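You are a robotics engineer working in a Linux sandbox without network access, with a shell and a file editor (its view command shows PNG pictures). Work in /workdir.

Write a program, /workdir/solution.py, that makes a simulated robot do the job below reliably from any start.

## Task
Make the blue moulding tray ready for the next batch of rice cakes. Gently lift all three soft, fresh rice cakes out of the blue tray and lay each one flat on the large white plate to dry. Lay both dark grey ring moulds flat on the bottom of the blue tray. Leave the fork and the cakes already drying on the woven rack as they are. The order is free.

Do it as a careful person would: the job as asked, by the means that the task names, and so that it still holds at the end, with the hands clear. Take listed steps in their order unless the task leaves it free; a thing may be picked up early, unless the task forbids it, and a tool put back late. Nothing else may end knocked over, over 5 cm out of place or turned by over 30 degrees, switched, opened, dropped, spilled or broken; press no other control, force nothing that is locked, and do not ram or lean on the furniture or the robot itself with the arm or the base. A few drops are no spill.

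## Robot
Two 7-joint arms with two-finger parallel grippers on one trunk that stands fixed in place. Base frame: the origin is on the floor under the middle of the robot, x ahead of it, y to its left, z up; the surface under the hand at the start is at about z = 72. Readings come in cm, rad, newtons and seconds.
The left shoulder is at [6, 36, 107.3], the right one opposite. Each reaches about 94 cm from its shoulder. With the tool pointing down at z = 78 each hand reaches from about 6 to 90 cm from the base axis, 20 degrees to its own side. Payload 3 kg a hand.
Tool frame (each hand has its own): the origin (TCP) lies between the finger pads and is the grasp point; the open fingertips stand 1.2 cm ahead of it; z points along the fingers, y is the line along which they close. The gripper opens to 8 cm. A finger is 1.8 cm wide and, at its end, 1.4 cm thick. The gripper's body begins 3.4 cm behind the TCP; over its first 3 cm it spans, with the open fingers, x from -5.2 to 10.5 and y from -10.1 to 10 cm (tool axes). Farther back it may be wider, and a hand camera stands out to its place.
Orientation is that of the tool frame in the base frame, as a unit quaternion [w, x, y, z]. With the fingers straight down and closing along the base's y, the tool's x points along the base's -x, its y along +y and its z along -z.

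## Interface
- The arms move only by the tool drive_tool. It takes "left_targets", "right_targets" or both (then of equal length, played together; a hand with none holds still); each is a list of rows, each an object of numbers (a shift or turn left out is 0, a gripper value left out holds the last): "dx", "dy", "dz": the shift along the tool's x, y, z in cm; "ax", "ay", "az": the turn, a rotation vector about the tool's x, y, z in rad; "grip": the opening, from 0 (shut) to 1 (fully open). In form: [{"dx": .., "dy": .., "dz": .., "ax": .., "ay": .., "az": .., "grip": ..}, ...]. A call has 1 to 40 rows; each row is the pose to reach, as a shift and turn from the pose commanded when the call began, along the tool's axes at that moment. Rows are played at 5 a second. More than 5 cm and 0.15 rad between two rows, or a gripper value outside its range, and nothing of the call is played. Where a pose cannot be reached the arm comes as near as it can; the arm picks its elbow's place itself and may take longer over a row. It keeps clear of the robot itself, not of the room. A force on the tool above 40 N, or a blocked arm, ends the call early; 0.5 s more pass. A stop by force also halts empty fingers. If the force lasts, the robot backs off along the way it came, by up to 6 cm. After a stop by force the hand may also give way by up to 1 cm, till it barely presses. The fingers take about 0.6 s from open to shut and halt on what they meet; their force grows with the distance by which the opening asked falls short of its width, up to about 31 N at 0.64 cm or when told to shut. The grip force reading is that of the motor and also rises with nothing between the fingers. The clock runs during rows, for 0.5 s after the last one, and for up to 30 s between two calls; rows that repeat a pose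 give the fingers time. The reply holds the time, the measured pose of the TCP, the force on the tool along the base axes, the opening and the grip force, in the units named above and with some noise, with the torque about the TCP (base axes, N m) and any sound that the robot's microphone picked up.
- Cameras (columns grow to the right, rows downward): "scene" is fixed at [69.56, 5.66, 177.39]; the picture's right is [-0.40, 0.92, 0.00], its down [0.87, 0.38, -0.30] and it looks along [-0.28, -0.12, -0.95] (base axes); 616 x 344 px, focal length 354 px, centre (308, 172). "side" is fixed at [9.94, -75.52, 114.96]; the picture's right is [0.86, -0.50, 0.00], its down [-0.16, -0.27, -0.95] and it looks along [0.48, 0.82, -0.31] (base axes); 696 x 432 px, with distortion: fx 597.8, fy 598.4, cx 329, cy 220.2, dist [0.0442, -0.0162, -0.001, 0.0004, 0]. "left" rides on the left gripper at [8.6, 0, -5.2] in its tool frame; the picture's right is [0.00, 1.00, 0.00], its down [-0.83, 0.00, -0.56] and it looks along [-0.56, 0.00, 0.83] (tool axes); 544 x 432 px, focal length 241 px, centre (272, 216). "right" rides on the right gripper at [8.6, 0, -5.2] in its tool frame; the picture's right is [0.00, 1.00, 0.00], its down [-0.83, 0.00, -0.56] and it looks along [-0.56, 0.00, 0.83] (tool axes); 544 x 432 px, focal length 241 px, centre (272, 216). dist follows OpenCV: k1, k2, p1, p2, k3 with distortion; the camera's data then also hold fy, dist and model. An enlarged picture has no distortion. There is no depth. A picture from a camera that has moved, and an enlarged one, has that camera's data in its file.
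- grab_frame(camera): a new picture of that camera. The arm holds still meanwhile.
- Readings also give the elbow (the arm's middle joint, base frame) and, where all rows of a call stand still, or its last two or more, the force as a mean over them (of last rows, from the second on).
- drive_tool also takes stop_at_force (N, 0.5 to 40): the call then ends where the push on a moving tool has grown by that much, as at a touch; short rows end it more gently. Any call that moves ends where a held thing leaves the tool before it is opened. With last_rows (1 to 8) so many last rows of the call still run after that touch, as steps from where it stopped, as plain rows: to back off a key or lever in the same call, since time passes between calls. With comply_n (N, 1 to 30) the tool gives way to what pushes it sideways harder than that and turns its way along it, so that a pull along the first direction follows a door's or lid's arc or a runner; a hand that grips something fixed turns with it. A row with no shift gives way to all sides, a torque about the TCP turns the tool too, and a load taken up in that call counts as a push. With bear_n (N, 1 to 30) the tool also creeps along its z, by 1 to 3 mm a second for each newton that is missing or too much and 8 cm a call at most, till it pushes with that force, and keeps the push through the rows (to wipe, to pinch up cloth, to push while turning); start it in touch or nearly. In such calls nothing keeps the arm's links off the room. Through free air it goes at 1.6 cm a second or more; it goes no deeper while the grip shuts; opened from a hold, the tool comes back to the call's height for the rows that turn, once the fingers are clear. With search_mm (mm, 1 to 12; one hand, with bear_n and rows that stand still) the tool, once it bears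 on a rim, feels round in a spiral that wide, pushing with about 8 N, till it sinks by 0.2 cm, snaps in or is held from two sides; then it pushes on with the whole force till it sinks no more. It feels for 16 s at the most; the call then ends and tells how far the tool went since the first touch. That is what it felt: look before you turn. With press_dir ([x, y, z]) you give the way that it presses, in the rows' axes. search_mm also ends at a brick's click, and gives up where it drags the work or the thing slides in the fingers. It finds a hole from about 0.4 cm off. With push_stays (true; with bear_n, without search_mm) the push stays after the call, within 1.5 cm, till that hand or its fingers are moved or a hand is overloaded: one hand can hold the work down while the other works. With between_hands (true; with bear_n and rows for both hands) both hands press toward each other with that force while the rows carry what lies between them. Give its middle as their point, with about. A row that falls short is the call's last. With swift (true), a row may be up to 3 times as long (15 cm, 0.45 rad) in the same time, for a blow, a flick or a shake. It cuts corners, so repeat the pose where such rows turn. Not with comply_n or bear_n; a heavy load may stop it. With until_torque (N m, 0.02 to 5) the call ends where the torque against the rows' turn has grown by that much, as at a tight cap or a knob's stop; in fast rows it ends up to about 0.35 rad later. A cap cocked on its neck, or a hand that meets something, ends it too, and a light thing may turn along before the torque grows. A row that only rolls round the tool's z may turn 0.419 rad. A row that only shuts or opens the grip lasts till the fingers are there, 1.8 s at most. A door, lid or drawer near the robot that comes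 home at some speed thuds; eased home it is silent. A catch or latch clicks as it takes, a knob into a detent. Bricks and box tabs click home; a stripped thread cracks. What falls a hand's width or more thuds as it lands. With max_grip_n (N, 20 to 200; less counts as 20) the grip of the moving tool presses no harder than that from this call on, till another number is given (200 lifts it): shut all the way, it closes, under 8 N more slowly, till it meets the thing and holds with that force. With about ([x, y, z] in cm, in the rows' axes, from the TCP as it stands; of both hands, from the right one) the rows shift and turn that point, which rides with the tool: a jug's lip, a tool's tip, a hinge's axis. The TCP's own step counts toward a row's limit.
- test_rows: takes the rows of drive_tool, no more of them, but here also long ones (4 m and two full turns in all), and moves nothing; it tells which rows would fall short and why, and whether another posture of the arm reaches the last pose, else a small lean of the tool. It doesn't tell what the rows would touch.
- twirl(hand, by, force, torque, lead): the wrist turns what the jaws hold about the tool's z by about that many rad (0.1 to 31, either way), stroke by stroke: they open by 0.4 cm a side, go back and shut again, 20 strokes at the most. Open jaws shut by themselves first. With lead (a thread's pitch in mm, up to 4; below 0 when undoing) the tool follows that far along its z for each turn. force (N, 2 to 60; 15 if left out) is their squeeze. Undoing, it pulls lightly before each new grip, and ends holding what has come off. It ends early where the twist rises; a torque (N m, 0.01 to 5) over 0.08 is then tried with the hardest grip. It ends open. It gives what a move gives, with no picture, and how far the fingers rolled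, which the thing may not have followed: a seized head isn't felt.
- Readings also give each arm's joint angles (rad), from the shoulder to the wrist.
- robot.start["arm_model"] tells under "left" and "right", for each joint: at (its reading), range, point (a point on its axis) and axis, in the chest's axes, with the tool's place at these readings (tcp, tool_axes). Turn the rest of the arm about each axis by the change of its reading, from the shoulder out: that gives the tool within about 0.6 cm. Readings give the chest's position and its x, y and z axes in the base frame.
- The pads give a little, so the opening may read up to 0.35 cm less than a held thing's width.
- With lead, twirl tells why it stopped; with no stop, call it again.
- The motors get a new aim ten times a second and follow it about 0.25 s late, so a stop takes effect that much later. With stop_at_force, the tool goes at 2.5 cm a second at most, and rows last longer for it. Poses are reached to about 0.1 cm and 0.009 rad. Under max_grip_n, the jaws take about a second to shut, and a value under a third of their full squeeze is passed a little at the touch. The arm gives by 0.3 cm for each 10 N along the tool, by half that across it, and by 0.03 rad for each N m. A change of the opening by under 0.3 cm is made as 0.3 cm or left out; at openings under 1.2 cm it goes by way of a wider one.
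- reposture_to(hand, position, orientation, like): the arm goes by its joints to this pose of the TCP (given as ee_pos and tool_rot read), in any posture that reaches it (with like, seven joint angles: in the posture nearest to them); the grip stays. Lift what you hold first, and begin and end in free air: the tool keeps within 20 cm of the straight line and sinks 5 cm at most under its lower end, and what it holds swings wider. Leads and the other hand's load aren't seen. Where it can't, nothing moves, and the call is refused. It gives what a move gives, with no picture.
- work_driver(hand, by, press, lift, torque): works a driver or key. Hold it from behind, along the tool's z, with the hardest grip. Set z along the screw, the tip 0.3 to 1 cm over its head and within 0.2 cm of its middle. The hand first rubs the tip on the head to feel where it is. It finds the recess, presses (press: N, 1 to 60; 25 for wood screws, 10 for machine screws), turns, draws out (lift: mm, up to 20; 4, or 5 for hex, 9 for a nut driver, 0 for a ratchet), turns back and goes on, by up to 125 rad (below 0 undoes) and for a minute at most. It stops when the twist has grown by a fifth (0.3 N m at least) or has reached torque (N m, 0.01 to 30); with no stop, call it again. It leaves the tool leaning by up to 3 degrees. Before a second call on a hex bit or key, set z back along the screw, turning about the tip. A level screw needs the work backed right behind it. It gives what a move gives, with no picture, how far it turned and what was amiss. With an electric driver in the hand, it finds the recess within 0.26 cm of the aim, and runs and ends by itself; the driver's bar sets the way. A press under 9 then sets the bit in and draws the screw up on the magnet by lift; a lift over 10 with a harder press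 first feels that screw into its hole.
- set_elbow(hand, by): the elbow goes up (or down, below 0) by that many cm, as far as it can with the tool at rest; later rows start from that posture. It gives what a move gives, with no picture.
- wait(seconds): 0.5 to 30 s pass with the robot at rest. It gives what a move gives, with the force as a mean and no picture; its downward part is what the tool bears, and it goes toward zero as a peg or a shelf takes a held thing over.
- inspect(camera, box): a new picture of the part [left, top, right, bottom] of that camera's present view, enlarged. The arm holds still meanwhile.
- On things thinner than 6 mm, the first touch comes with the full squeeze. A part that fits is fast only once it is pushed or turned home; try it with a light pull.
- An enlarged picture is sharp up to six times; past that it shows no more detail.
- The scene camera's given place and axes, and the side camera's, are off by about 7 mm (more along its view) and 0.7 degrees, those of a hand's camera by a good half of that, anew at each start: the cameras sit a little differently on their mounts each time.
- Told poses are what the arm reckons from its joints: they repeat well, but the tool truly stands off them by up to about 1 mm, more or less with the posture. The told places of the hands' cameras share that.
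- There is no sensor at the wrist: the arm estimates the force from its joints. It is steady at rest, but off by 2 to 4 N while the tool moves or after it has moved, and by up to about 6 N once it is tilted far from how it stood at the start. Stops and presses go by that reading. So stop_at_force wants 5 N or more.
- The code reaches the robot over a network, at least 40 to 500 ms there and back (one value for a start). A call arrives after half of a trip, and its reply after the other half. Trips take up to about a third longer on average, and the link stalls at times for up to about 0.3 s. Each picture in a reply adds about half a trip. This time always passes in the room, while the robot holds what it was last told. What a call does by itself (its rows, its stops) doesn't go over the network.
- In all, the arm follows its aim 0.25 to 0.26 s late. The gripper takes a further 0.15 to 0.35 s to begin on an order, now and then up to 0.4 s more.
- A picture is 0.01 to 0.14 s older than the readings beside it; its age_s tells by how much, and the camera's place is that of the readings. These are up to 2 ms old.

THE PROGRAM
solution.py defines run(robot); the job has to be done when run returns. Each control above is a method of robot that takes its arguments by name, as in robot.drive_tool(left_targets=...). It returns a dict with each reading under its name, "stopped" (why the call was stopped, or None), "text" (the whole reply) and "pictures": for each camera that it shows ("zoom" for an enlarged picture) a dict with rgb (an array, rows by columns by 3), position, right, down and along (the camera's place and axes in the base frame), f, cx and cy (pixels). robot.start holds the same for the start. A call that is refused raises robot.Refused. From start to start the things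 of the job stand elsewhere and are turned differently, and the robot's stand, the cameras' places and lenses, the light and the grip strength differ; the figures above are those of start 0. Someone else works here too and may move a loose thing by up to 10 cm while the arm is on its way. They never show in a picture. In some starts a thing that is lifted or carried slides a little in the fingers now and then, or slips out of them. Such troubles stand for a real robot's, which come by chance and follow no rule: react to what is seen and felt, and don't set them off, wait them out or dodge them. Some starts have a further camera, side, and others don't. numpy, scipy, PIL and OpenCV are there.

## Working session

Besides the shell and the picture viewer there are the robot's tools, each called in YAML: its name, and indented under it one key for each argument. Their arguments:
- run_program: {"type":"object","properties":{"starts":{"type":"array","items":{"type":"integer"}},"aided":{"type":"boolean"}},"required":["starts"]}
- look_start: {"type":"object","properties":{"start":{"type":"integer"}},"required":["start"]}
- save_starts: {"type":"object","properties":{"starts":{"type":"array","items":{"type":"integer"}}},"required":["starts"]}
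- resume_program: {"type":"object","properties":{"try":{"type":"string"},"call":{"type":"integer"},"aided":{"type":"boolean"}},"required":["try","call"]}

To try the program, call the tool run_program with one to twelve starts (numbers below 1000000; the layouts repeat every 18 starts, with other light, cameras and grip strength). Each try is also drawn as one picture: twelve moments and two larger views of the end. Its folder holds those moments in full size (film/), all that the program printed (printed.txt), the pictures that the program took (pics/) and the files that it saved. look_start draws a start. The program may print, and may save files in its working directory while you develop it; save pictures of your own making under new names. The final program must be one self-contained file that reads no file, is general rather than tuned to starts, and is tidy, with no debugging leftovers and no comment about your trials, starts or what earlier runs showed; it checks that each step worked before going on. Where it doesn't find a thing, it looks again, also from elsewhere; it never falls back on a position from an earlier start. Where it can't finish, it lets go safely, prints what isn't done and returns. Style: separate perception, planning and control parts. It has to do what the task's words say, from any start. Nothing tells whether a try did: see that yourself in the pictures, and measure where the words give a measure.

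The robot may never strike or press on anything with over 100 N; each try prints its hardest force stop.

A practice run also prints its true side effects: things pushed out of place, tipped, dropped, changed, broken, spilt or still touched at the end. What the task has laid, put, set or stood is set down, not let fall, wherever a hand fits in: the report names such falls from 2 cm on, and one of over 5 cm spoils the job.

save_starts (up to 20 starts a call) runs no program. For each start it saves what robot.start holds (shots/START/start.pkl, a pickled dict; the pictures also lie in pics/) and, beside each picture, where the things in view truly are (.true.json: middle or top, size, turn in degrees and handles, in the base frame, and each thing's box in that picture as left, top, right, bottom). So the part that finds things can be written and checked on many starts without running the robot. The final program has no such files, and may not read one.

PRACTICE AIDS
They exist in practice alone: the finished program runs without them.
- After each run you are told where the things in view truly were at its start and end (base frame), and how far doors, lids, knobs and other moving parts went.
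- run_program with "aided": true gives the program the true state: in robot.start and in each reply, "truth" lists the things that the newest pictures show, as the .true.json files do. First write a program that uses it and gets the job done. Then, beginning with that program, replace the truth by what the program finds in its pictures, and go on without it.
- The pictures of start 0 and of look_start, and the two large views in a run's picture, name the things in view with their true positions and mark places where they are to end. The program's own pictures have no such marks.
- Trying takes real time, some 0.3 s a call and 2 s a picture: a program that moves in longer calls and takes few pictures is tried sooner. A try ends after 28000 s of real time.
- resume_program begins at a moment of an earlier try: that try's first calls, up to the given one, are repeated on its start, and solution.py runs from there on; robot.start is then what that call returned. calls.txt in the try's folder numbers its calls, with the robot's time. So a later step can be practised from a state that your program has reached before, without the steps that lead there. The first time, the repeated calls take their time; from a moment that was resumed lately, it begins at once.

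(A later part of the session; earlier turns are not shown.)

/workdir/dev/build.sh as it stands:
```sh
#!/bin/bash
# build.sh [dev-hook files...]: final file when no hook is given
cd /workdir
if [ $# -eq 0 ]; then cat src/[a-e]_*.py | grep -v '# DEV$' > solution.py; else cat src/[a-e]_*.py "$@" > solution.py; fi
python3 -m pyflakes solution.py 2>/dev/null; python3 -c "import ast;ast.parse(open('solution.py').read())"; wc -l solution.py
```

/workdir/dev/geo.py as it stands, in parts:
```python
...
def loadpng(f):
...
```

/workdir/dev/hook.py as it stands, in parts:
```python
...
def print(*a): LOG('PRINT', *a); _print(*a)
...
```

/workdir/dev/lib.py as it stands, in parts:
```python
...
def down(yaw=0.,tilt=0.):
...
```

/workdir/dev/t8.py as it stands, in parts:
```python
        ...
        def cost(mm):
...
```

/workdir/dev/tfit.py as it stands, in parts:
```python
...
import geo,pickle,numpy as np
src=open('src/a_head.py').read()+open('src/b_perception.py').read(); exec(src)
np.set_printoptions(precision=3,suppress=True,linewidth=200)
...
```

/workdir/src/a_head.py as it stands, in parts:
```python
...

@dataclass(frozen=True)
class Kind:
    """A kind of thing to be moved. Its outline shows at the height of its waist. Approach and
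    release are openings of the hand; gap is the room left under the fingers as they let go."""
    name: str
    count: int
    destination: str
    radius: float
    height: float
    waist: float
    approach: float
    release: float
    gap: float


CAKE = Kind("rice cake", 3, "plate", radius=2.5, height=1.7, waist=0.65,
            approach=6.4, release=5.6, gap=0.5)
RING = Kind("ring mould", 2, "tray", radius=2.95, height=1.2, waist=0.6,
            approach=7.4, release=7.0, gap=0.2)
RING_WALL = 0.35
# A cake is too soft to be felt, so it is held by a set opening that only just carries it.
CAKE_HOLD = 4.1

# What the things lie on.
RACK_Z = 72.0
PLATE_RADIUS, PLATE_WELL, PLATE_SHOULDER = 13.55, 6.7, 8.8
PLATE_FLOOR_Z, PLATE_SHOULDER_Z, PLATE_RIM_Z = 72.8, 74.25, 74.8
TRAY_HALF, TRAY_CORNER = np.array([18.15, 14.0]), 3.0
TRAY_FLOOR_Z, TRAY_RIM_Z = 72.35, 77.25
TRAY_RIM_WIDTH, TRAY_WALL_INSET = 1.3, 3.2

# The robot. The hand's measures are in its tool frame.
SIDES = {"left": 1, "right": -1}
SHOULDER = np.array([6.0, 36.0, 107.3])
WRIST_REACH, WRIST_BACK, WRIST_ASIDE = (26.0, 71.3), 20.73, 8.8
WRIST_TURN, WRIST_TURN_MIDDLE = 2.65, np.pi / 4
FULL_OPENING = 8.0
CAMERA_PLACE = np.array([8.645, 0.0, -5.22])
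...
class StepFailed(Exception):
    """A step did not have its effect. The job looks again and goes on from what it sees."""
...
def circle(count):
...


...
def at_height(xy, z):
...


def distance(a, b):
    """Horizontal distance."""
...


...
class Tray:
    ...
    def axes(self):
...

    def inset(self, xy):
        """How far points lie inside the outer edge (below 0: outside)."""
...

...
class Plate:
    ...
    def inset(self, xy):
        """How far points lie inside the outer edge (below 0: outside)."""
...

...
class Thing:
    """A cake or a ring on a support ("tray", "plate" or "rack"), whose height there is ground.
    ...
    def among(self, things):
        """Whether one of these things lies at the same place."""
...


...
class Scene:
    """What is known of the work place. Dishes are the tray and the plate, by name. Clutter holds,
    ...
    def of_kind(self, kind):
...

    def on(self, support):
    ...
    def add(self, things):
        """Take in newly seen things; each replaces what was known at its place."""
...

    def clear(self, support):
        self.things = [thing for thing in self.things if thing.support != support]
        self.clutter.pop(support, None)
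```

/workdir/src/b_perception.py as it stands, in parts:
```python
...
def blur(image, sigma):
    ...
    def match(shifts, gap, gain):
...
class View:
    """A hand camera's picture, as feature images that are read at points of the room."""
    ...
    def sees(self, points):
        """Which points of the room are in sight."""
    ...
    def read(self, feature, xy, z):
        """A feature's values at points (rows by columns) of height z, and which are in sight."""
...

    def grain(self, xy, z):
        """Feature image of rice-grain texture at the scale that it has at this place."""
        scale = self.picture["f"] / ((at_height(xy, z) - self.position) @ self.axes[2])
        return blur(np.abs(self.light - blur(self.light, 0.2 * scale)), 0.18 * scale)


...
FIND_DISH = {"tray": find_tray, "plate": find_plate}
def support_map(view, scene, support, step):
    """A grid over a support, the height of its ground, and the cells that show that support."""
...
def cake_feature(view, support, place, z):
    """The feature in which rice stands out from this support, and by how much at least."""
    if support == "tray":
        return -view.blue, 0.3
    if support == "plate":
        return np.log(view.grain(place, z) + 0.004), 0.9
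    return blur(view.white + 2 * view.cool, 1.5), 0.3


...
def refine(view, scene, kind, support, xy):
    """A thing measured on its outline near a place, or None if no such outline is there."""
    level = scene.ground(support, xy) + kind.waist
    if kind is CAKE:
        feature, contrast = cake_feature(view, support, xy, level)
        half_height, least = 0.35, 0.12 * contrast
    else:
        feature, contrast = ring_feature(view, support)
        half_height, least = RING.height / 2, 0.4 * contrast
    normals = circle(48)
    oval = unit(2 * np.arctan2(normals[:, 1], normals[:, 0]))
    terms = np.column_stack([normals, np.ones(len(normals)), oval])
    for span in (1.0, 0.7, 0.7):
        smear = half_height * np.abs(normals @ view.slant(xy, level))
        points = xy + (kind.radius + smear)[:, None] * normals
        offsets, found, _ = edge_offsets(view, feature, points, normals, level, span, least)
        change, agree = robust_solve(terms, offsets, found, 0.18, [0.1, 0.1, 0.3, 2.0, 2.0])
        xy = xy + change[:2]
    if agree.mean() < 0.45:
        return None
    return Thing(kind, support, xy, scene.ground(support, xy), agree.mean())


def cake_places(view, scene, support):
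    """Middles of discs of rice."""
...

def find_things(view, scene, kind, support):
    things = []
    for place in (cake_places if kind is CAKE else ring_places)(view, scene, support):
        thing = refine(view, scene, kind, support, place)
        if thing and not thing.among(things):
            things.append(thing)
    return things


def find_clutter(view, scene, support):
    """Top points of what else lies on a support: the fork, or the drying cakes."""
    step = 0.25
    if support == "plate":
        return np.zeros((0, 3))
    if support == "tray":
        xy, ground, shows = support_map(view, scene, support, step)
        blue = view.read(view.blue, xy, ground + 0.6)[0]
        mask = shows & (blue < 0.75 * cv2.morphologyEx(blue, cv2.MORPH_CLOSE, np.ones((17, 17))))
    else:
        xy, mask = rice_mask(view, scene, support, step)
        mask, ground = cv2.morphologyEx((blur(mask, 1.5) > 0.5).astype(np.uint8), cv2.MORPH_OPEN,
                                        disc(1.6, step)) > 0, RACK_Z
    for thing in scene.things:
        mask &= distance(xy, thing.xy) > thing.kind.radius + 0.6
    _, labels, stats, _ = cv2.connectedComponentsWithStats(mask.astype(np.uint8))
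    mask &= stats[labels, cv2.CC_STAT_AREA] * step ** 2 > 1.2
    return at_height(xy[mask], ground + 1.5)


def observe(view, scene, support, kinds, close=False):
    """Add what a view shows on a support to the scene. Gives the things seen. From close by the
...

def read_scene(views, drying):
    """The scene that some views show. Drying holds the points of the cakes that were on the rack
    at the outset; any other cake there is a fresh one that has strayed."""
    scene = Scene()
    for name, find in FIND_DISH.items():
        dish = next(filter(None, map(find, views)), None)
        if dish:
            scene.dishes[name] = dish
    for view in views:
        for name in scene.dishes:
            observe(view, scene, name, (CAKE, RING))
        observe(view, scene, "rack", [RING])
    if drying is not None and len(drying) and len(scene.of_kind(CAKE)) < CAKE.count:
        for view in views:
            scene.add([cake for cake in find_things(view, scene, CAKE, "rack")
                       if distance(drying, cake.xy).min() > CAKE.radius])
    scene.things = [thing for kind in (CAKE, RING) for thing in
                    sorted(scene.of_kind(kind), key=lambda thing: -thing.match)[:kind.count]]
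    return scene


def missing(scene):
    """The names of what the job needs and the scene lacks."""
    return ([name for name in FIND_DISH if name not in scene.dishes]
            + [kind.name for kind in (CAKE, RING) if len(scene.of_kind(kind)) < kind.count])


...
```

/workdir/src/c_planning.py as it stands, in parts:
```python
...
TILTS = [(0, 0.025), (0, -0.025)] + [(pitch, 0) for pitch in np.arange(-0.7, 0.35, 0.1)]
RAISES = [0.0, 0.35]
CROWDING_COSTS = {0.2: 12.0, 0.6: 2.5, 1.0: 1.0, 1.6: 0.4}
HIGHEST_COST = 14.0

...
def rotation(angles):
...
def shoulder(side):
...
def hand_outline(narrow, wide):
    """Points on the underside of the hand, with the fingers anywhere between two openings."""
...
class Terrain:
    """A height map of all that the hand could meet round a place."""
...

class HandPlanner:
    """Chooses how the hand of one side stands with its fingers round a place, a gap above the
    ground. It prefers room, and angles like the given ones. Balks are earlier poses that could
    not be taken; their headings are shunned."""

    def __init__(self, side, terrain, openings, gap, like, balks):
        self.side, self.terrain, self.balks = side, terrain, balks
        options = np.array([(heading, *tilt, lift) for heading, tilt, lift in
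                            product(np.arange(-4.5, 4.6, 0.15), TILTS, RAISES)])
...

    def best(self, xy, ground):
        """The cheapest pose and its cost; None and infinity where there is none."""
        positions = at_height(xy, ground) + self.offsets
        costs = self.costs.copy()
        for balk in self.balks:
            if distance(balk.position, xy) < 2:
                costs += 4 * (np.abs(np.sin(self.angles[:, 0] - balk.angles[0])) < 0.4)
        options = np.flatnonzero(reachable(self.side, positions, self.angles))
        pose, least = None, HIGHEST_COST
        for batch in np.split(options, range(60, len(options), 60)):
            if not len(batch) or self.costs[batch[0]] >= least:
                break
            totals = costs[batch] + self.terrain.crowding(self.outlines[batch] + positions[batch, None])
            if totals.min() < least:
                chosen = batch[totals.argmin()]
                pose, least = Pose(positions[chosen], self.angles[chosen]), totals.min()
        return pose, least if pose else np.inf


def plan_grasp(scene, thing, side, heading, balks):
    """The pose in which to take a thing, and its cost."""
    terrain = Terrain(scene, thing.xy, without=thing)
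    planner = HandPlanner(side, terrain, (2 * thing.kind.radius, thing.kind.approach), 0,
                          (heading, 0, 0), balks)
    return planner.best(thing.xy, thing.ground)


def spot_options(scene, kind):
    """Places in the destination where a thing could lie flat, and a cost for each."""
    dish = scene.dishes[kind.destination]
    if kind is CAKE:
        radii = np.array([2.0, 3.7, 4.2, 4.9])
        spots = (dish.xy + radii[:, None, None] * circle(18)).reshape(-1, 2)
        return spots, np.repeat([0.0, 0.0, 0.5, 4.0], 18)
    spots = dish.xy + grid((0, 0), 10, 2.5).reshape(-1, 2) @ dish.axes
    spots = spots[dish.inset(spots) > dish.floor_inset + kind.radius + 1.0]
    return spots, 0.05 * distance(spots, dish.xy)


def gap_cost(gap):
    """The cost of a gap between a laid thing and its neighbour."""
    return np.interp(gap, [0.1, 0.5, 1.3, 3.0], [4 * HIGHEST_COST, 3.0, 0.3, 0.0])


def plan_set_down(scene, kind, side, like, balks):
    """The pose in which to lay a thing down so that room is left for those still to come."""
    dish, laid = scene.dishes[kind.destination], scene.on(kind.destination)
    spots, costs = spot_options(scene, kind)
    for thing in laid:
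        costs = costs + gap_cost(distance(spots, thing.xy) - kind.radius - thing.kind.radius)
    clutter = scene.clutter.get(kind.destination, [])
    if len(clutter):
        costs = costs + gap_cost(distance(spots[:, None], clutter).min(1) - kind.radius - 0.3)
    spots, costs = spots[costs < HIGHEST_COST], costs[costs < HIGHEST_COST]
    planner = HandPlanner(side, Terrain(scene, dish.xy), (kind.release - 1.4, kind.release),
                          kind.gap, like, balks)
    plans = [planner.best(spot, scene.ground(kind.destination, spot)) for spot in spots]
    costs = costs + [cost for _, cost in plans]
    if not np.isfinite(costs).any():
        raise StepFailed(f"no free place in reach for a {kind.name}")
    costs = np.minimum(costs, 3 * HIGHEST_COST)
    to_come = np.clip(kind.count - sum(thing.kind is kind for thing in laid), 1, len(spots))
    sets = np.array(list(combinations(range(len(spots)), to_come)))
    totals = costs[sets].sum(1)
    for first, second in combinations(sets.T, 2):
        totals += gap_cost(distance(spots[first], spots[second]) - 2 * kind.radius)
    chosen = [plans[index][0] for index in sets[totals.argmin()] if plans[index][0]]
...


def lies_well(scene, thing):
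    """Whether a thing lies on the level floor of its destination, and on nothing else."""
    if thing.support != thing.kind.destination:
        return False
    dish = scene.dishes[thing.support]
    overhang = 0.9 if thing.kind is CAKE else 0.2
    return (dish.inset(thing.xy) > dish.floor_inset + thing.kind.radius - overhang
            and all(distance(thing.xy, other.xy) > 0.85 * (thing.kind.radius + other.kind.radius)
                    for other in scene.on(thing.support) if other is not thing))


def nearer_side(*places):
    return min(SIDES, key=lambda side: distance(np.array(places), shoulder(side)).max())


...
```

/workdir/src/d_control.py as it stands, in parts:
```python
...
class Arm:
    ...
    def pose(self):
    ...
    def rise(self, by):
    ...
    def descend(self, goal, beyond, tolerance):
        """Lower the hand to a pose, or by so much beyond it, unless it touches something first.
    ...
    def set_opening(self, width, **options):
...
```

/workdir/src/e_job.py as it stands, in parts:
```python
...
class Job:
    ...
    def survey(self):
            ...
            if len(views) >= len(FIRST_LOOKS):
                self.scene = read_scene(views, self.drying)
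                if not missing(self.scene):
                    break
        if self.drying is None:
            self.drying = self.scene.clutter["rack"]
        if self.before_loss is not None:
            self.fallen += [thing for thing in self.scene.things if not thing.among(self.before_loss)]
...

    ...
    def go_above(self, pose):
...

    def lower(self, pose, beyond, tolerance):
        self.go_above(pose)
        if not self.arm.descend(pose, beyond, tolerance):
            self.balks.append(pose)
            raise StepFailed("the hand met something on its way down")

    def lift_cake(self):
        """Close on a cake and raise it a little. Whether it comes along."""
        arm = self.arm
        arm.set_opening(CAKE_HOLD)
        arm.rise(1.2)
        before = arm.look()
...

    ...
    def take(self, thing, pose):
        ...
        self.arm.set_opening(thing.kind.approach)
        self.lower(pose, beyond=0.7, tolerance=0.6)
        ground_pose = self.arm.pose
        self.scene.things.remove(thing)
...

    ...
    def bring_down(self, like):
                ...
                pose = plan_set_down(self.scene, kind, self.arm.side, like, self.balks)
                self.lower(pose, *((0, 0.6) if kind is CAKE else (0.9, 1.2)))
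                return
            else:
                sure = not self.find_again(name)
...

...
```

View /workdir/runs/010_start41/film.png

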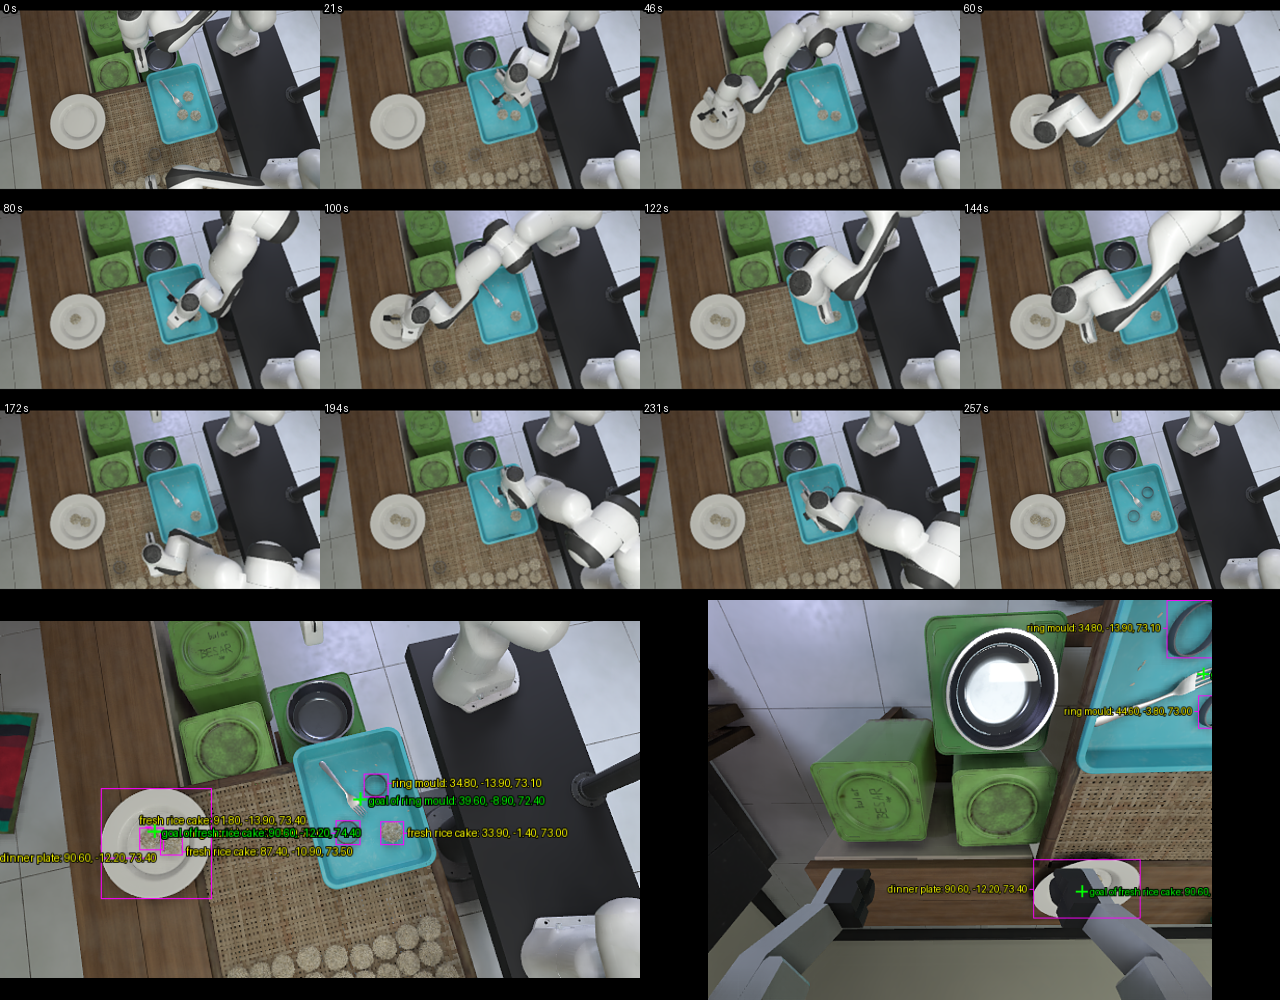

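```bash
cd /workdir && cat > dev/rp.py <<'E'
"""replay helpers: the looks of a run with their readings"""
import sys,glob,re,ast,os; sys.path.insert(0,'/workdir/dev')
import geo,numpy as np
def LOG(*a): pass
exec(''.join(open(f).read() for f in sorted(glob.glob('/workdir/src/[a-e]_*.py'))))
np.set_printoptions(precision=2,suppress=True,linewidth=200)
def looks(d):
    fs=[f for f in sorted(glob.glob(d+'/pics/*.png')) if not os.path.basename(f).startswith('000')]
    L=open(d+'/log.txt').read().split('\n'); w={'l':8.,'r':8.}; out=[]; me={}
    for i,l in enumerate(L):
        m=re.match(r'\d+ t [\d.]+ ([lr]) .* w ([\d.]+) ',l)
        if m: w[m.group(1)]=float(m.group(2))
        m=re.match(r'(\d+) LOOK (\w+) (.*)',l)
        if m:
            h=m.group(2)[0]
            mm=re.search(r'measure_mount_error \(array\(\[(.*?)\]\), np.float64\((.*?)\)',L[i+1])
            if mm: me.setdefault(h,[]).append((float(mm.group(2)),[float(x) for x in mm.group(1).split(',')]))
            out.append(dict(n=int(m.group(1)),side=m.group(2),w=w[h],truth=ast.literal_eval(m.group(3)),me=np.array(max(me[h])[1]),nxt=L[i+1:i+4]))
    assert len(out)==len(fs),(d,len(out),len(fs))
    for o,f in zip(out,fs):
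        o['f']=f; o['z']=geo.loadpng(f)['position'][2]
    return out
def view(o): return View(geo.loadpng(o['f']),o['me'],o['w'],o['w']<6.1)
E
python3 - <<'E'
exec(open('/workdir/dev/rp.py').read())
Ls=looks('/workdir/runs/010_start41')
o=[o for o in Ls if o['z']>100 and o['side']=='left'][-2:]
print([x['f'] for x in o])
import cv2
ims=[]
for x in o:
    v=view(x); pl=Plate(np.array([90.6,-12.2])); sc=Scene({'plate':pl})
    xy,g,shows=support_map(v,sc,'plate',.15)
    im=cv2.imread(x['f']); ims.append(im)
    if shows.any():
        f,c=cake_feature(v,'plate',xy[shows].mean(0),g); vals=v.read(f,xy,g+.65)[0]; base=np.percentile(vals[shows],35)
        print(base,vals[shows].max(), cake_places(v,sc,'plate'), find_things(v,sc,CAKE,'plate'))
        ims.append(cv2.cvtColor(np.clip((f-base)*100+50,0,255).astype(np.uint8)*v.uncovered,cv2.COLOR_GRAY2BGR))
cv2.imwrite('/workdir/dev/m.png',np.hstack(ims[:4]))
E
```

```text
['/workdir/runs/010_start41/pics/161_left.png', '/workdir/runs/010_start41/pics/163_left.png']
-4.755415 -1.9233222 [] []
-4.8180513 -2.6130207 [array([ 93.8, -13.2])] [Thing(kind=Kind(name='rice cake', count=3, destination='plate', radius=2.5, height=1.7, waist=0.65, approach=6.4, release=5.6, gap=0.5), support='plate', xy=array([ 93.04, -13.5 ]), ground=72.8, match=np.float64(0.7083333333333334))]
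```

View /workdir/dev/m.png

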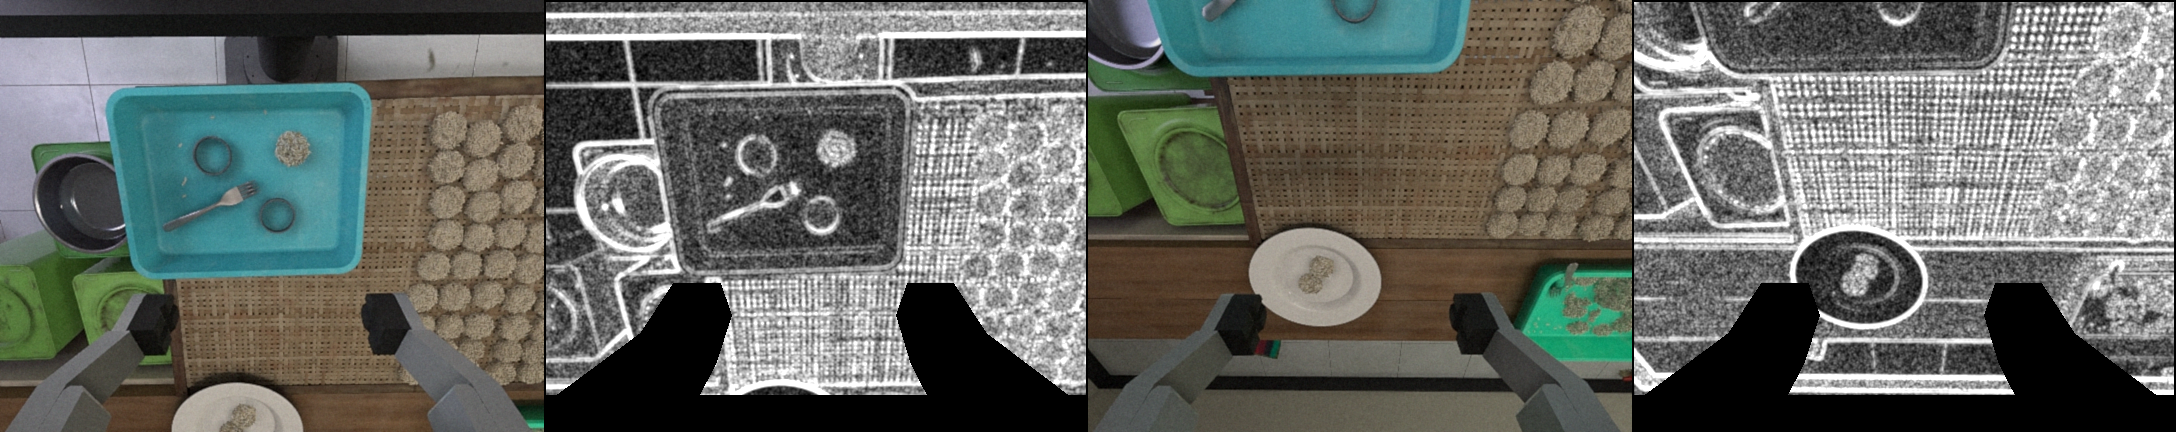

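```bash
cd /workdir && cat > dev/ev_plate.py <<'E'
exec(open('/workdir/dev/rp.py').read())
data=[]
for d in sorted(glob.glob('/workdir/runs/01[0-9]_start*')):
    for o in looks(d):
        pl=[t[1] for t in o['truth'] if t[0]=='dinne']
        if not pl or o['z']<84: continue
        pl=Plate(np.array(pl[0][:2])); v=view(o)
        cakes=[np.array(t[1][:2]) for t in o['truth'] if t[0]=='fresh' and t[1][2]<74.5 and distance(t[1],pl.xy)<12]
        vis=[v.sees(at_height(c+2.5*circle(8),73.5)).all() for c in cakes]
        if v.sees(at_height(pl.xy+4*circle(8),73)).sum()>=3: data.append((o,v,pl,cakes,vis))
print(len(data))
base=cake_feature
def run_all(tag):
    st={}
    for o,v,pl,cakes,vis in data:
        rng=np.linalg.norm(v.position-[*pl.xy,73]); k='close' if rng<25 else 'mid' if rng<52 else 'far'
        s=st.setdefault(k,dict(n=0,hit=0,fp=0,e=[],m=[]))
        T=find_things(v,Scene({'plate':pl}),CAKE,'plate')
        for c,w in zip(cakes,vis):
            if w:
                s['n']+=1; t=min(T,key=lambda t:distance(t.xy,c),default=None)
                if t and distance(t.xy,c)<1.3: s['hit']+=1; s['e'].append(distance(t.xy,c)); s['m'].append(t.match)
        s['fp']+=sum(all(distance(t.xy,c)>1.3 for c in cakes) for t in T)
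    print(tag,{k:(s['hit'],s['n'],'fp',s['fp'],round(float(np.mean(s['e'])),2),round(float(np.mean(s['m'])),2)) for k,s in sorted(st.items())})
if __name__=='__main__':
  run_all('base')
  for gw,ww,cw,con in [(1,3,0,1.3),(1,2,4,1.3),(1,2,4,1.6),(0.5,2,4,1.0),(1,0,6,1.1),(1,3,6,1.8)]:
    def cake_feature(view,support,place,z):
        if support!='plate': return base(view,support,place,z)
        scale=view.picture['f']/((at_height(place,z)-view.position)@view.axes[2])
        return gw*np.log(view.grain(place,z)+0.004)-blur(ww*view.white+cw*view.cool,0.15*scale),con
    run_all((gw,ww,cw,con))
E
time python3 dev/ev_plate.py
```

```text
119
base {'close': (38, 38, 'fp', 0, 0.31, 0.95), 'far': (60, 66, 'fp', 1, 0.41, 0.84), 'mid': (73, 74, 'fp', 4, 0.31, 0.88)}
(1, 3, 0, 1.3) {'close': (37, 38, 'fp', 13, 0.26, 0.91), 'far': (65, 66, 'fp', 8, 0.41, 0.82), 'mid': (70, 74, 'fp', 19, 0.29, 0.86)}
(1, 2, 4, 1.3) {'close': (38, 38, 'fp', 8, 0.25, 0.94), 'far': (66, 66, 'fp', 5, 0.4, 0.84), 'mid': (73, 74, 'fp', 10, 0.27, 0.88)}
(1, 2, 4, 1.6) {'close': (38, 38, 'fp', 1, 0.25, 0.93), 'far': (66, 66, 'fp', 1, 0.39, 0.82), 'mid': (73, 74, 'fp', 0, 0.27, 0.87)}
(0.5, 2, 4, 1.0) {'close': (38, 38, 'fp', 5, 0.27, 0.89), 'far': (65, 66, 'fp', 3, 0.38, 0.82), 'mid': (73, 74, 'fp', 6, 0.26, 0.87)}
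(1, 0, 6, 1.1) {'close': (38, 38, 'fp', 2, 0.27, 0.96), 'far': (66, 66, 'fp', 0, 0.4, 0.85), 'mid': (73, 74, 'fp', 1, 0.28, 0.9)}
(1, 3, 6, 1.8) {'close': (38, 38, 'fp', 2, 0.25, 0.92), 'far': (66, 66, 'fp', 1, 0.38, 0.81), 'mid': (73, 74, 'fp', 2, 0.27, 0.86)}
real	0m34.098s
user	0m29.955s
sys	0m3.766s
```

```bash
cd /workdir && cat > dev/ev2.py <<'E'
__name__='x'
exec(open('/workdir/dev/ev_plate.py').read())
for gw,ww,cw,con in [(1,0,6,1.1),(1,0,6,1.3),(1,1,6,1.45),(1,0,8,1.4)]:
    def cake_feature(view,support,place,z):
        if support!='plate': return base(view,support,place,z)
        scale=view.picture['f']/((at_height(place,z)-view.position)@view.axes[2])
        return gw*np.log(view.grain(place,z)+0.004)-blur(ww*view.white+cw*view.cool,0.15*scale),con
    run_all((gw,ww,cw,con))
    for o,v,pl,cakes,vis in data:
        T=find_things(v,Scene({'plate':pl}),CAKE,'plate')
        for t in T:
            if all(distance(t.xy,c)>1.3 for c in cakes): print('   fp',o['f'][14:],t.xy-pl.xy,round(t.match,2))
        for c,w in zip(cakes,vis):
            if w and all(distance(t.xy,c)>1.3 for t in T): print('   miss',o['f'][14:],c-pl.xy)
E
python3 dev/ev2.py
```

```text
119
(1, 0, 6, 1.1) {'close': (38, 38, 'fp', 2, 0.27, 0.96), 'far': (66, 66, 'fp', 0, 0.4, 0.85), 'mid': (73, 74, 'fp', 1, 0.28, 0.9)}
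   fp 010_start37/pics/184_left.png [-5.15  0.38] 0.58
   fp 010_start38/pics/097_right.png [-5.61 -4.33] 0.52
   fp 010_start39/pics/096_right.png [-0.26  0.04] 0.58
   miss 010_start40/pics/170_left.png [-4.2 -1.7]
(1, 0, 6, 1.3) {'close': (38, 38, 'fp', 2, 0.26, 0.96), 'far': (66, 66, 'fp', 0, 0.4, 0.83), 'mid': (73, 74, 'fp', 1, 0.28, 0.89)}
   fp 010_start37/pics/184_left.png [-5.07  0.38] 0.6
   fp 010_start38/pics/097_right.png [-1.94 -0.06] 0.52
   fp 010_start39/pics/096_right.png [-0.15 -0.2 ] 0.52
   miss 010_start40/pics/170_left.png [-4.2 -1.7]
(1, 1, 6, 1.45) {'close': (38, 38, 'fp', 2, 0.27, 0.95), 'far': (66, 66, 'fp', 0, 0.4, 0.83), 'mid': (73, 74, 'fp', 1, 0.27, 0.9)}
   fp 010_start37/pics/184_left.png [-4.99  0.34] 0.58
   fp 010_start38/pics/088_right.png [-2.71 -6.98] 0.5
   fp 010_start39/pics/096_right.png [-0.35 -0.19] 0.46
   miss 010_start40/pics/170_left.png [-4.2 -1.7]
(1, 0, 8, 1.4) {'close': (38, 38, 'fp', 1, 0.26, 0.96), 'far': (66, 66, 'fp', 0, 0.4, 0.84), 'mid': (73, 74, 'fp', 0, 0.27, 0.9)}
   fp 010_start38/pics/097_right.png [-5.66 -4.45] 0.46
   miss 010_start40/pics/170_left.png [-4.2 -1.7]
```

```bash
cd /workdir && cat > dev/ed.py <<'E'
A, B, C, D, J = ('/workdir/src/%s.py' % n for n in ('a_head', 'b_perception', 'c_planning', 'd_control', 'e_job'))
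def sub(path, old, new, count=1):
    s = open(path).read()
    assert s.count(old) >= 1, (path, old)
    open(path, 'w').write(s.replace(old, new, count))
def cut(path, start, end, new):
    s = open(path).read()
    i = s.index(start); j = s.index(end, i) if end else len(s)
    open(path, 'w').write(s[:i] + new + s[j:])
E
python3 - <<'E'
exec(open('/workdir/dev/ed.py').read())
sub(B, '''    def grain(self, xy, z):
        """Feature image of rice-grain texture at the scale that it has at this place."""
        scale = self.picture["f"] / ((at_height(xy, z) - self.position) @ self.axes[2])
''', '''    def scale(self, xy, z):
        """Pixels for each cm at a place."""
        return self.picture["f"] / max((at_height(xy, z) - self.position) @ self.axes[2], 5.0)

    def grain(self, xy, z):
        """Feature image of rice-grain texture at the scale that it has at this place."""
        scale = self.scale(xy, z)
''')
sub(B, '''        return np.log(view.grain(place, z) + 0.004), 0.9
''', '''        warm = -blur(view.cool, 0.15 * view.scale(place, z))
        return np.log(view.grain(place, z) + 0.004) + 8 * warm, 1.4
''')
sub(B, '''        half_height, least = 0.35, 0.12 * contrast
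''', '''        half_height, least, enough = 0.35, 0.12 * contrast, 0.6
''')
sub(B, '''        half_height, least = RING.height / 2, 0.4 * contrast
''', '''        half_height, least, enough = RING.height / 2, 0.4 * contrast, 0.45
''')
sub(B, "if agree.mean() < 0.45:", "if agree.mean() < enough:")
cut(B, "def find_things", "def find_clutter", '''def find_things(view, scene, kind, support):
    """The things of one kind that a view shows on a support, the best seen first."""
    places = (cake_places if kind is CAKE else ring_places)(view, scene, support)
    candidates = filter(None, (refine(view, scene, kind, support, place) for place in places))
    things = []
    for thing in sorted(candidates, key=lambda thing: -thing.match):
        if all(distance(thing.xy, other.xy) > 1.4 * kind.radius for other in things):
            things.append(thing)
    return things


''')
cut(B, "def read_scene", "def missing", '''def read_scene(views):
    """The scene that some views show."""
    scene = Scene()
    for name, find in FIND_DISH.items():
        dish = next(filter(None, map(find, views)), None)
        if dish:
            scene.dishes[name] = dish
    for view in views:
        for name in scene.dishes:
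            observe(view, scene, name, (CAKE, RING))
        observe(view, scene, "rack", [RING])
    scene.keep_best_seen()
    return scene


def add_stray_cakes(views, scene, drying):
    """Add fresh cakes that have fallen onto the rack on the way from the tray to the plate.
    Drying holds the points of the cakes that were on the rack at the outset."""
    way = np.linspace(scene.dishes["tray"].xy, scene.dishes["plate"].xy, 20)
    strays = [cake for view in views for cake in find_things(view, scene, CAKE, "rack")
              if distance(way, cake.xy).min() < PLATE_RADIUS + CAKE.radius
              and (distance(drying, cake.xy) > CAKE.radius).all()]
    for cake in sorted(strays, key=lambda cake: -cake.match):
        if len(scene.of_kind(CAKE)) < CAKE.count and not cake.among(scene.things):
            scene.add([cake])
            clutter = scene.clutter["rack"]
            scene.clutter["rack"] = clutter[distance(clutter, cake.xy) > CAKE.radius + 1]


''')
sub(A, '''    def clear(self, support):''', '''    def keep_best_seen(self):
        """Keep no more things of each kind than there are."""
        self.things = [thing for kind in (CAKE, RING) for thing in
                       sorted(self.of_kind(kind), key=lambda thing: -thing.match)[:kind.count]]

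    def clear(self, support):''')
sub(B, '''        mask &= distance(xy, thing.xy) > thing.kind.radius + 0.6
''', '''        outside = distance(xy, thing.xy) - thing.kind.radius
        mask &= (outside > 0.6) | ((outside < -RING_WALL - 0.8) & (thing.kind is RING))
''')
sub(J, '''                self.scene = read_scene(views, self.drying)
                if not missing(self.scene):
                    break
        if self.drying is None:
            self.drying = self.scene.clutter["rack"]
''', '''                self.scene = read_scene(views)
                if not missing(self.scene):
                    break
        if self.drying is None:
            self.drying = self.scene.clutter["rack"]
        elif missing(self.scene) == [CAKE.name]:
            add_stray_cakes(views, self.scene, self.drying)
''')

sub(C, "RAISES = [0.0, 0.35]\n", "")
cut(C, "class HandPlanner", "    def best", '''@dataclass(frozen=True)
class Stance:
    """How the fingers stand round a thing: their range of openings, how far ahead of the TCP its
    middle lies, and the gaps under the fingertips that will do, each with a cost."""
    openings: tuple
    depth: float
    gaps: dict


def grasp_stance(kind):
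    return Stance((2 * kind.radius, kind.approach), 0.55, {0.02: 0.0, 0.37: 6.3})


def release_stance(kind):
    return Stance((kind.release - 1.4, kind.release), 1.3,
                  {kind.gap + more: 5 * more for more in (0.0, 0.4, 0.8, 1.3)})


class HandPlanner:
    """Chooses how the hand of one side stands with its fingers round a place. It prefers room,
    and angles like the given ones. Balks are earlier poses that could not be taken; their
    headings are shunned."""

    def __init__(self, side, terrain, stance, like, balks):
        self.side, self.terrain, self.balks = side, terrain, balks
        options = np.array([(heading, *tilt, *gap) for heading, tilt, gap in
                            product(np.arange(-4.5, 4.6, 0.15), TILTS, stance.gaps.items())])
        changes = np.abs(options[:, :3] - like)
        costs = changes @ [0.12, 5.0, 120.0] + 2.0 * (changes[:, 1] > 0.05) + options[:, 4]
        order = np.argsort(costs)
        self.angles, self.costs = options[order, :3], costs[order]
        turns = rotation(self.angles)
        self.outlines = hand_outline(*stance.openings) @ turns.transpose(0, 2, 1)
        self.offsets = -stance.depth * turns[..., 2]
        self.offsets[:, 2] = options[order, 3] - self.outlines[..., 2].min(1)

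''')
sub(C, '''    planner = HandPlanner(side, terrain, (2 * thing.kind.radius, thing.kind.approach), 0,
                          (heading, 0, 0), balks)''', '''    planner = HandPlanner(side, terrain, grasp_stance(thing.kind), (heading, 0, 0), balks)''')
sub(C, '''HandPlanner(side, Terrain(scene, dish.xy), (kind.release - 1.4, kind.release),
                          kind.gap, like, balks)''', '''HandPlanner(side, Terrain(scene, dish.xy), release_stance(kind), like, balks)''')
sub(C, '''        radii = np.array([2.0, 3.7, 4.2, 4.9])
        spots = (dish.xy + radii[:, None, None] * circle(18)).reshape(-1, 2)
        return spots, np.repeat([0.0, 0.0, 0.5, 4.0], 18)''', '''        radii = np.array([2.0, 3.7, 4.2, 4.7])
        spots = (dish.xy + radii[:, None, None] * circle(24)).reshape(-1, 2)
        return spots, np.repeat([1.0, 0.0, 0.5, 3.0], 24)''')
sub(C, "[0.1, 0.5, 1.3, 3.0], [4 * HIGHEST_COST, 3.0, 0.3, 0.0]", "[0.1, 0.2, 0.6, 1.3, 3.0], [2 * NO_PLACE_COST, 12.0, 3.0, 0.3, 0.0]")
sub(C, "costs = np.minimum(costs, 3 * HIGHEST_COST)", "costs = np.minimum(costs, NO_PLACE_COST)")
sub(C, "HIGHEST_COST = 14.0", "HIGHEST_COST, NO_PLACE_COST = 16.0, 150.0")
cut(C, "def lies_well", "def nearer_side", '''def lies_well(scene, thing):
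    """Whether a thing lies on the level floor of its destination, and on nothing else."""
    if thing.support != thing.kind.destination:
        return False
    dish, radius = scene.dishes[thing.support], thing.kind.radius
    overhang = 1.2 if thing.kind is CAKE else 0.2
    return (dish.inset(thing.xy) > dish.floor_inset + radius - overhang
            and (distance(scene.clutter[thing.support], thing.xy) > radius).all()
            and all(distance(thing.xy, other.xy) > 0.85 * (radius + other.kind.radius)
                    for other in scene.on(thing.support) if other is not thing))


''')
sub(J, '''        arm.set_opening(CAKE_HOLD)
''', '''        arm.set_opening(CAKE_HOLD + 0.45)
        arm.set_opening(CAKE_HOLD)
''')
sub(J, '''                self.lower(pose, *((0, 0.6) if kind is CAKE else (0.9, 1.2)))
                return
''', '''                if self.lower(pose, *((0, 0.15) if kind is CAKE else (0.9, 1.2))):
                    return
                sure = False
''')
cut(J, "    def lower(", "    def lift_cake", '''    def lower(self, pose, beyond, tolerance):
        """Lower the hand to a pose. False if it met something on its way down."""
        self.go_above(pose)
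        if not self.arm.descend(pose, beyond, tolerance):
            self.balks.append(pose)
            self.arm.rise(2.5)
            return False
        return True

''')
sub(J, '''        self.lower(pose, beyond=0.7, tolerance=0.6)
''', '''        if not self.lower(pose, beyond=0.7, tolerance=0.6):
            raise StepFailed("the hand met something on its way down")
''')
E
cat > dev/far.py <<'E'
exec(open('/workdir/dev/rp.py').read())
import time
for xy in [(65,-6),(77,-5),(82,-10),(86,-12),(88,-12),(90.6,-12.2),(92,-12),(93.5,-12),(95,-12),(90,-4)]:
    sc=Scene({'plate':Plate(np.array(xy,float)),'tray':Tray(np.array([39.,-9]),1.59)},[],{})
    print(xy,round(float(distance(xy,shoulder('right'))),1))
    for k in range(3):
        t=time.time()
        try: p=plan_set_down(sc,CAKE,'right',(0,0,0),[])
        except StepFailed as e: print('   ',e); break
        land=p.position[:2]+1.3*rotation(p.angles)[:2,2]
        print('   ',p.position,p.angles,'land',land-xy,round(float(distance(land,xy)),1),round(time.time()-t,1))
        sc.things.append(Thing(CAKE,'plate',land,72.8))
E
python3 dev/far.py
```

```text
(65, -6) 66.2
    [66.85 -2.8  74.5 ] [ 1.05 -0.    0.  ] land [1.85 3.2 ] 3.7 0.7
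    [66.85 -9.2  74.5 ] [-1.05 -0.    0.  ] land [ 1.85 -3.2 ] 3.7 0.3
    [61.3 -6.  74.5] [ 0. -0.  0.] land [-3.7  0. ] 3.7 0.1
(77, -5) 77.5
    [77.  -1.3 74.5] [ 1.5 -0.   0. ] land [0.  3.7] 3.7 0.7
    [79.62 -7.62 74.5 ] [-0.75 -0.    0.  ] land [ 2.62 -2.62] 3.7 0.3
    [72.94 -6.09 74.5 ] [ 0.3 -0.   0. ] land [-4.06 -1.09] 4.2 0.1
(82, -10) 80.3
    [79.38 -7.38 74.5 ] [-0.75 -0.    0.  ] land [-2.62  2.62] 3.7 0.7
    [ 81.04 -13.57  74.5 ] [ 1.35 -0.    0.  ] land [-0.96 -3.57] 3.7 0.3
    [85.19 -9.1  74.71] [0.15 0.3  0.  ] land [3.57 0.96] 3.7 0.1
(86, -12) 83.5
    [87.34 -9.15 74.78] [ 3.75 -0.5   0.  ] land [1.85 3.2 ] 3.7 0.7
    [ 87.49 -15.23  74.8 ] [ 2.55 -0.6   0.  ] land [ 2.1  -3.64] 4.2 0.3
    [ 82.17 -12.    74.58] [0.  0.1 0. ] land [-3.7  0. ] 3.7 0.2
(88, -12) 85.4
    [89.1  -9.17 74.8 ] [ 3.6 -0.7  0. ] land [1.85 3.2 ] 3.7 0.6
    [ 88.52 -15.79  75.18] [ 2.7 -0.5  0. ] land [ 1.09 -4.06] 4.2 0.3
    [ 84.04 -12.    74.65] [0.  0.2 0. ] land [-3.7  0. ] 3.7 0.1
(90.6, -12.2) 87.9
    [89.77 -8.63 76.1 ] [ 3.3 -0.7  0. ] land [0.  3.7] 3.7 0.6
    [ 91.65 -15.66  75.6 ] [ 3.45 -0.7   0.  ] land [ 1.85 -3.2 ] 3.7 0.3
    [ 86.18 -13.4   74.71] [0.3 0.3 0. ] land [-4.06 -1.09] 4.2 0.1
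(92, -12) 89.3
    [88.93 -8.05 76.1 ] [ 3.3 -0.6  0. ] land [-2.35  4.07] 4.7 0.6
    [ 91.27 -16.71  76.1 ] [ 3.15 -0.6   0.  ] land [ 0.  -4.7] 4.7 0.3
    [ 87.09 -13.33  75.51] [0.3 0.3 0. ] land [-4.54 -1.22] 4.7 0.1
(93.5, -12) 90.7
    [ 91.66 -16.43  75.6 ] [ 3.6 -0.7  0. ] land [-1.09 -4.06] 4.2 0.5
    [ 88.64 -10.67  74.8 ] [ 2.85 -0.7   0.  ] land [-4.06  1.09] 4.2 0.3
    no free place in reach for a rice cake
(95, -12) 92.2
    [ 91.82 -16.2   76.1 ] [ 3.3 -0.7  0. ] land [-2.35 -4.07] 4.7 0.5
    [90.1  -9.78 76.1 ] [ 3.3 -0.7  0. ] land [-4.07  2.35] 4.7 0.3
    no free place in reach for a rice cake
(90, -4) 89.9
    [89.31 -8.18 75.6 ] [ 3.75 -0.7   0.  ] land [ 0.  -3.7] 3.7 0.6
    [85.14 -2.67 74.8 ] [ 2.85 -0.7   0.  ] land [-4.06  1.09] 4.2 0.3
    no free place in reach for a rice cake
```

```bash
cd /workdir && sed -i 's/approach=6.4, release=5.6/approach=6.4, release=5.3/' src/a_head.py && sed -i 's/(kind.release - 1.4, kind.release)/(kind.release - 1.2, kind.release)/' src/c_planning.py && python3 dev/far.py | sed -n '21,28p' && dev/build.sh dev/hook.py
```

```text
(90.6, -12.2) 87.9
    [89.77 -8.63 76.1 ] [ 3.3 -0.7  0. ] land [0.  3.7] 3.7 0.6
    [ 91.65 -15.66  75.6 ] [ 3.45 -0.7   0.  ] land [ 1.85 -3.2 ] 3.7 0.3
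    [ 86.18 -13.4   74.71] [0.3 0.3 0. ] land [-4.06 -1.09] 4.2 0.1
(92, -12) 89.3
    [88.93 -8.05 76.1 ] [ 3.3 -0.6  0. ] land [-2.35  4.07] 4.7 0.6
    [ 86.66 -13.47  74.8 ] [ 3.45 -0.7   0.  ] land [-4.54 -1.22] 4.7 0.3
    [ 91.27 -16.71  76.1 ] [ 3.15 -0.6   0.  ] land [ 0.  -4.7] 4.7 0.2
1227 solution.py
```

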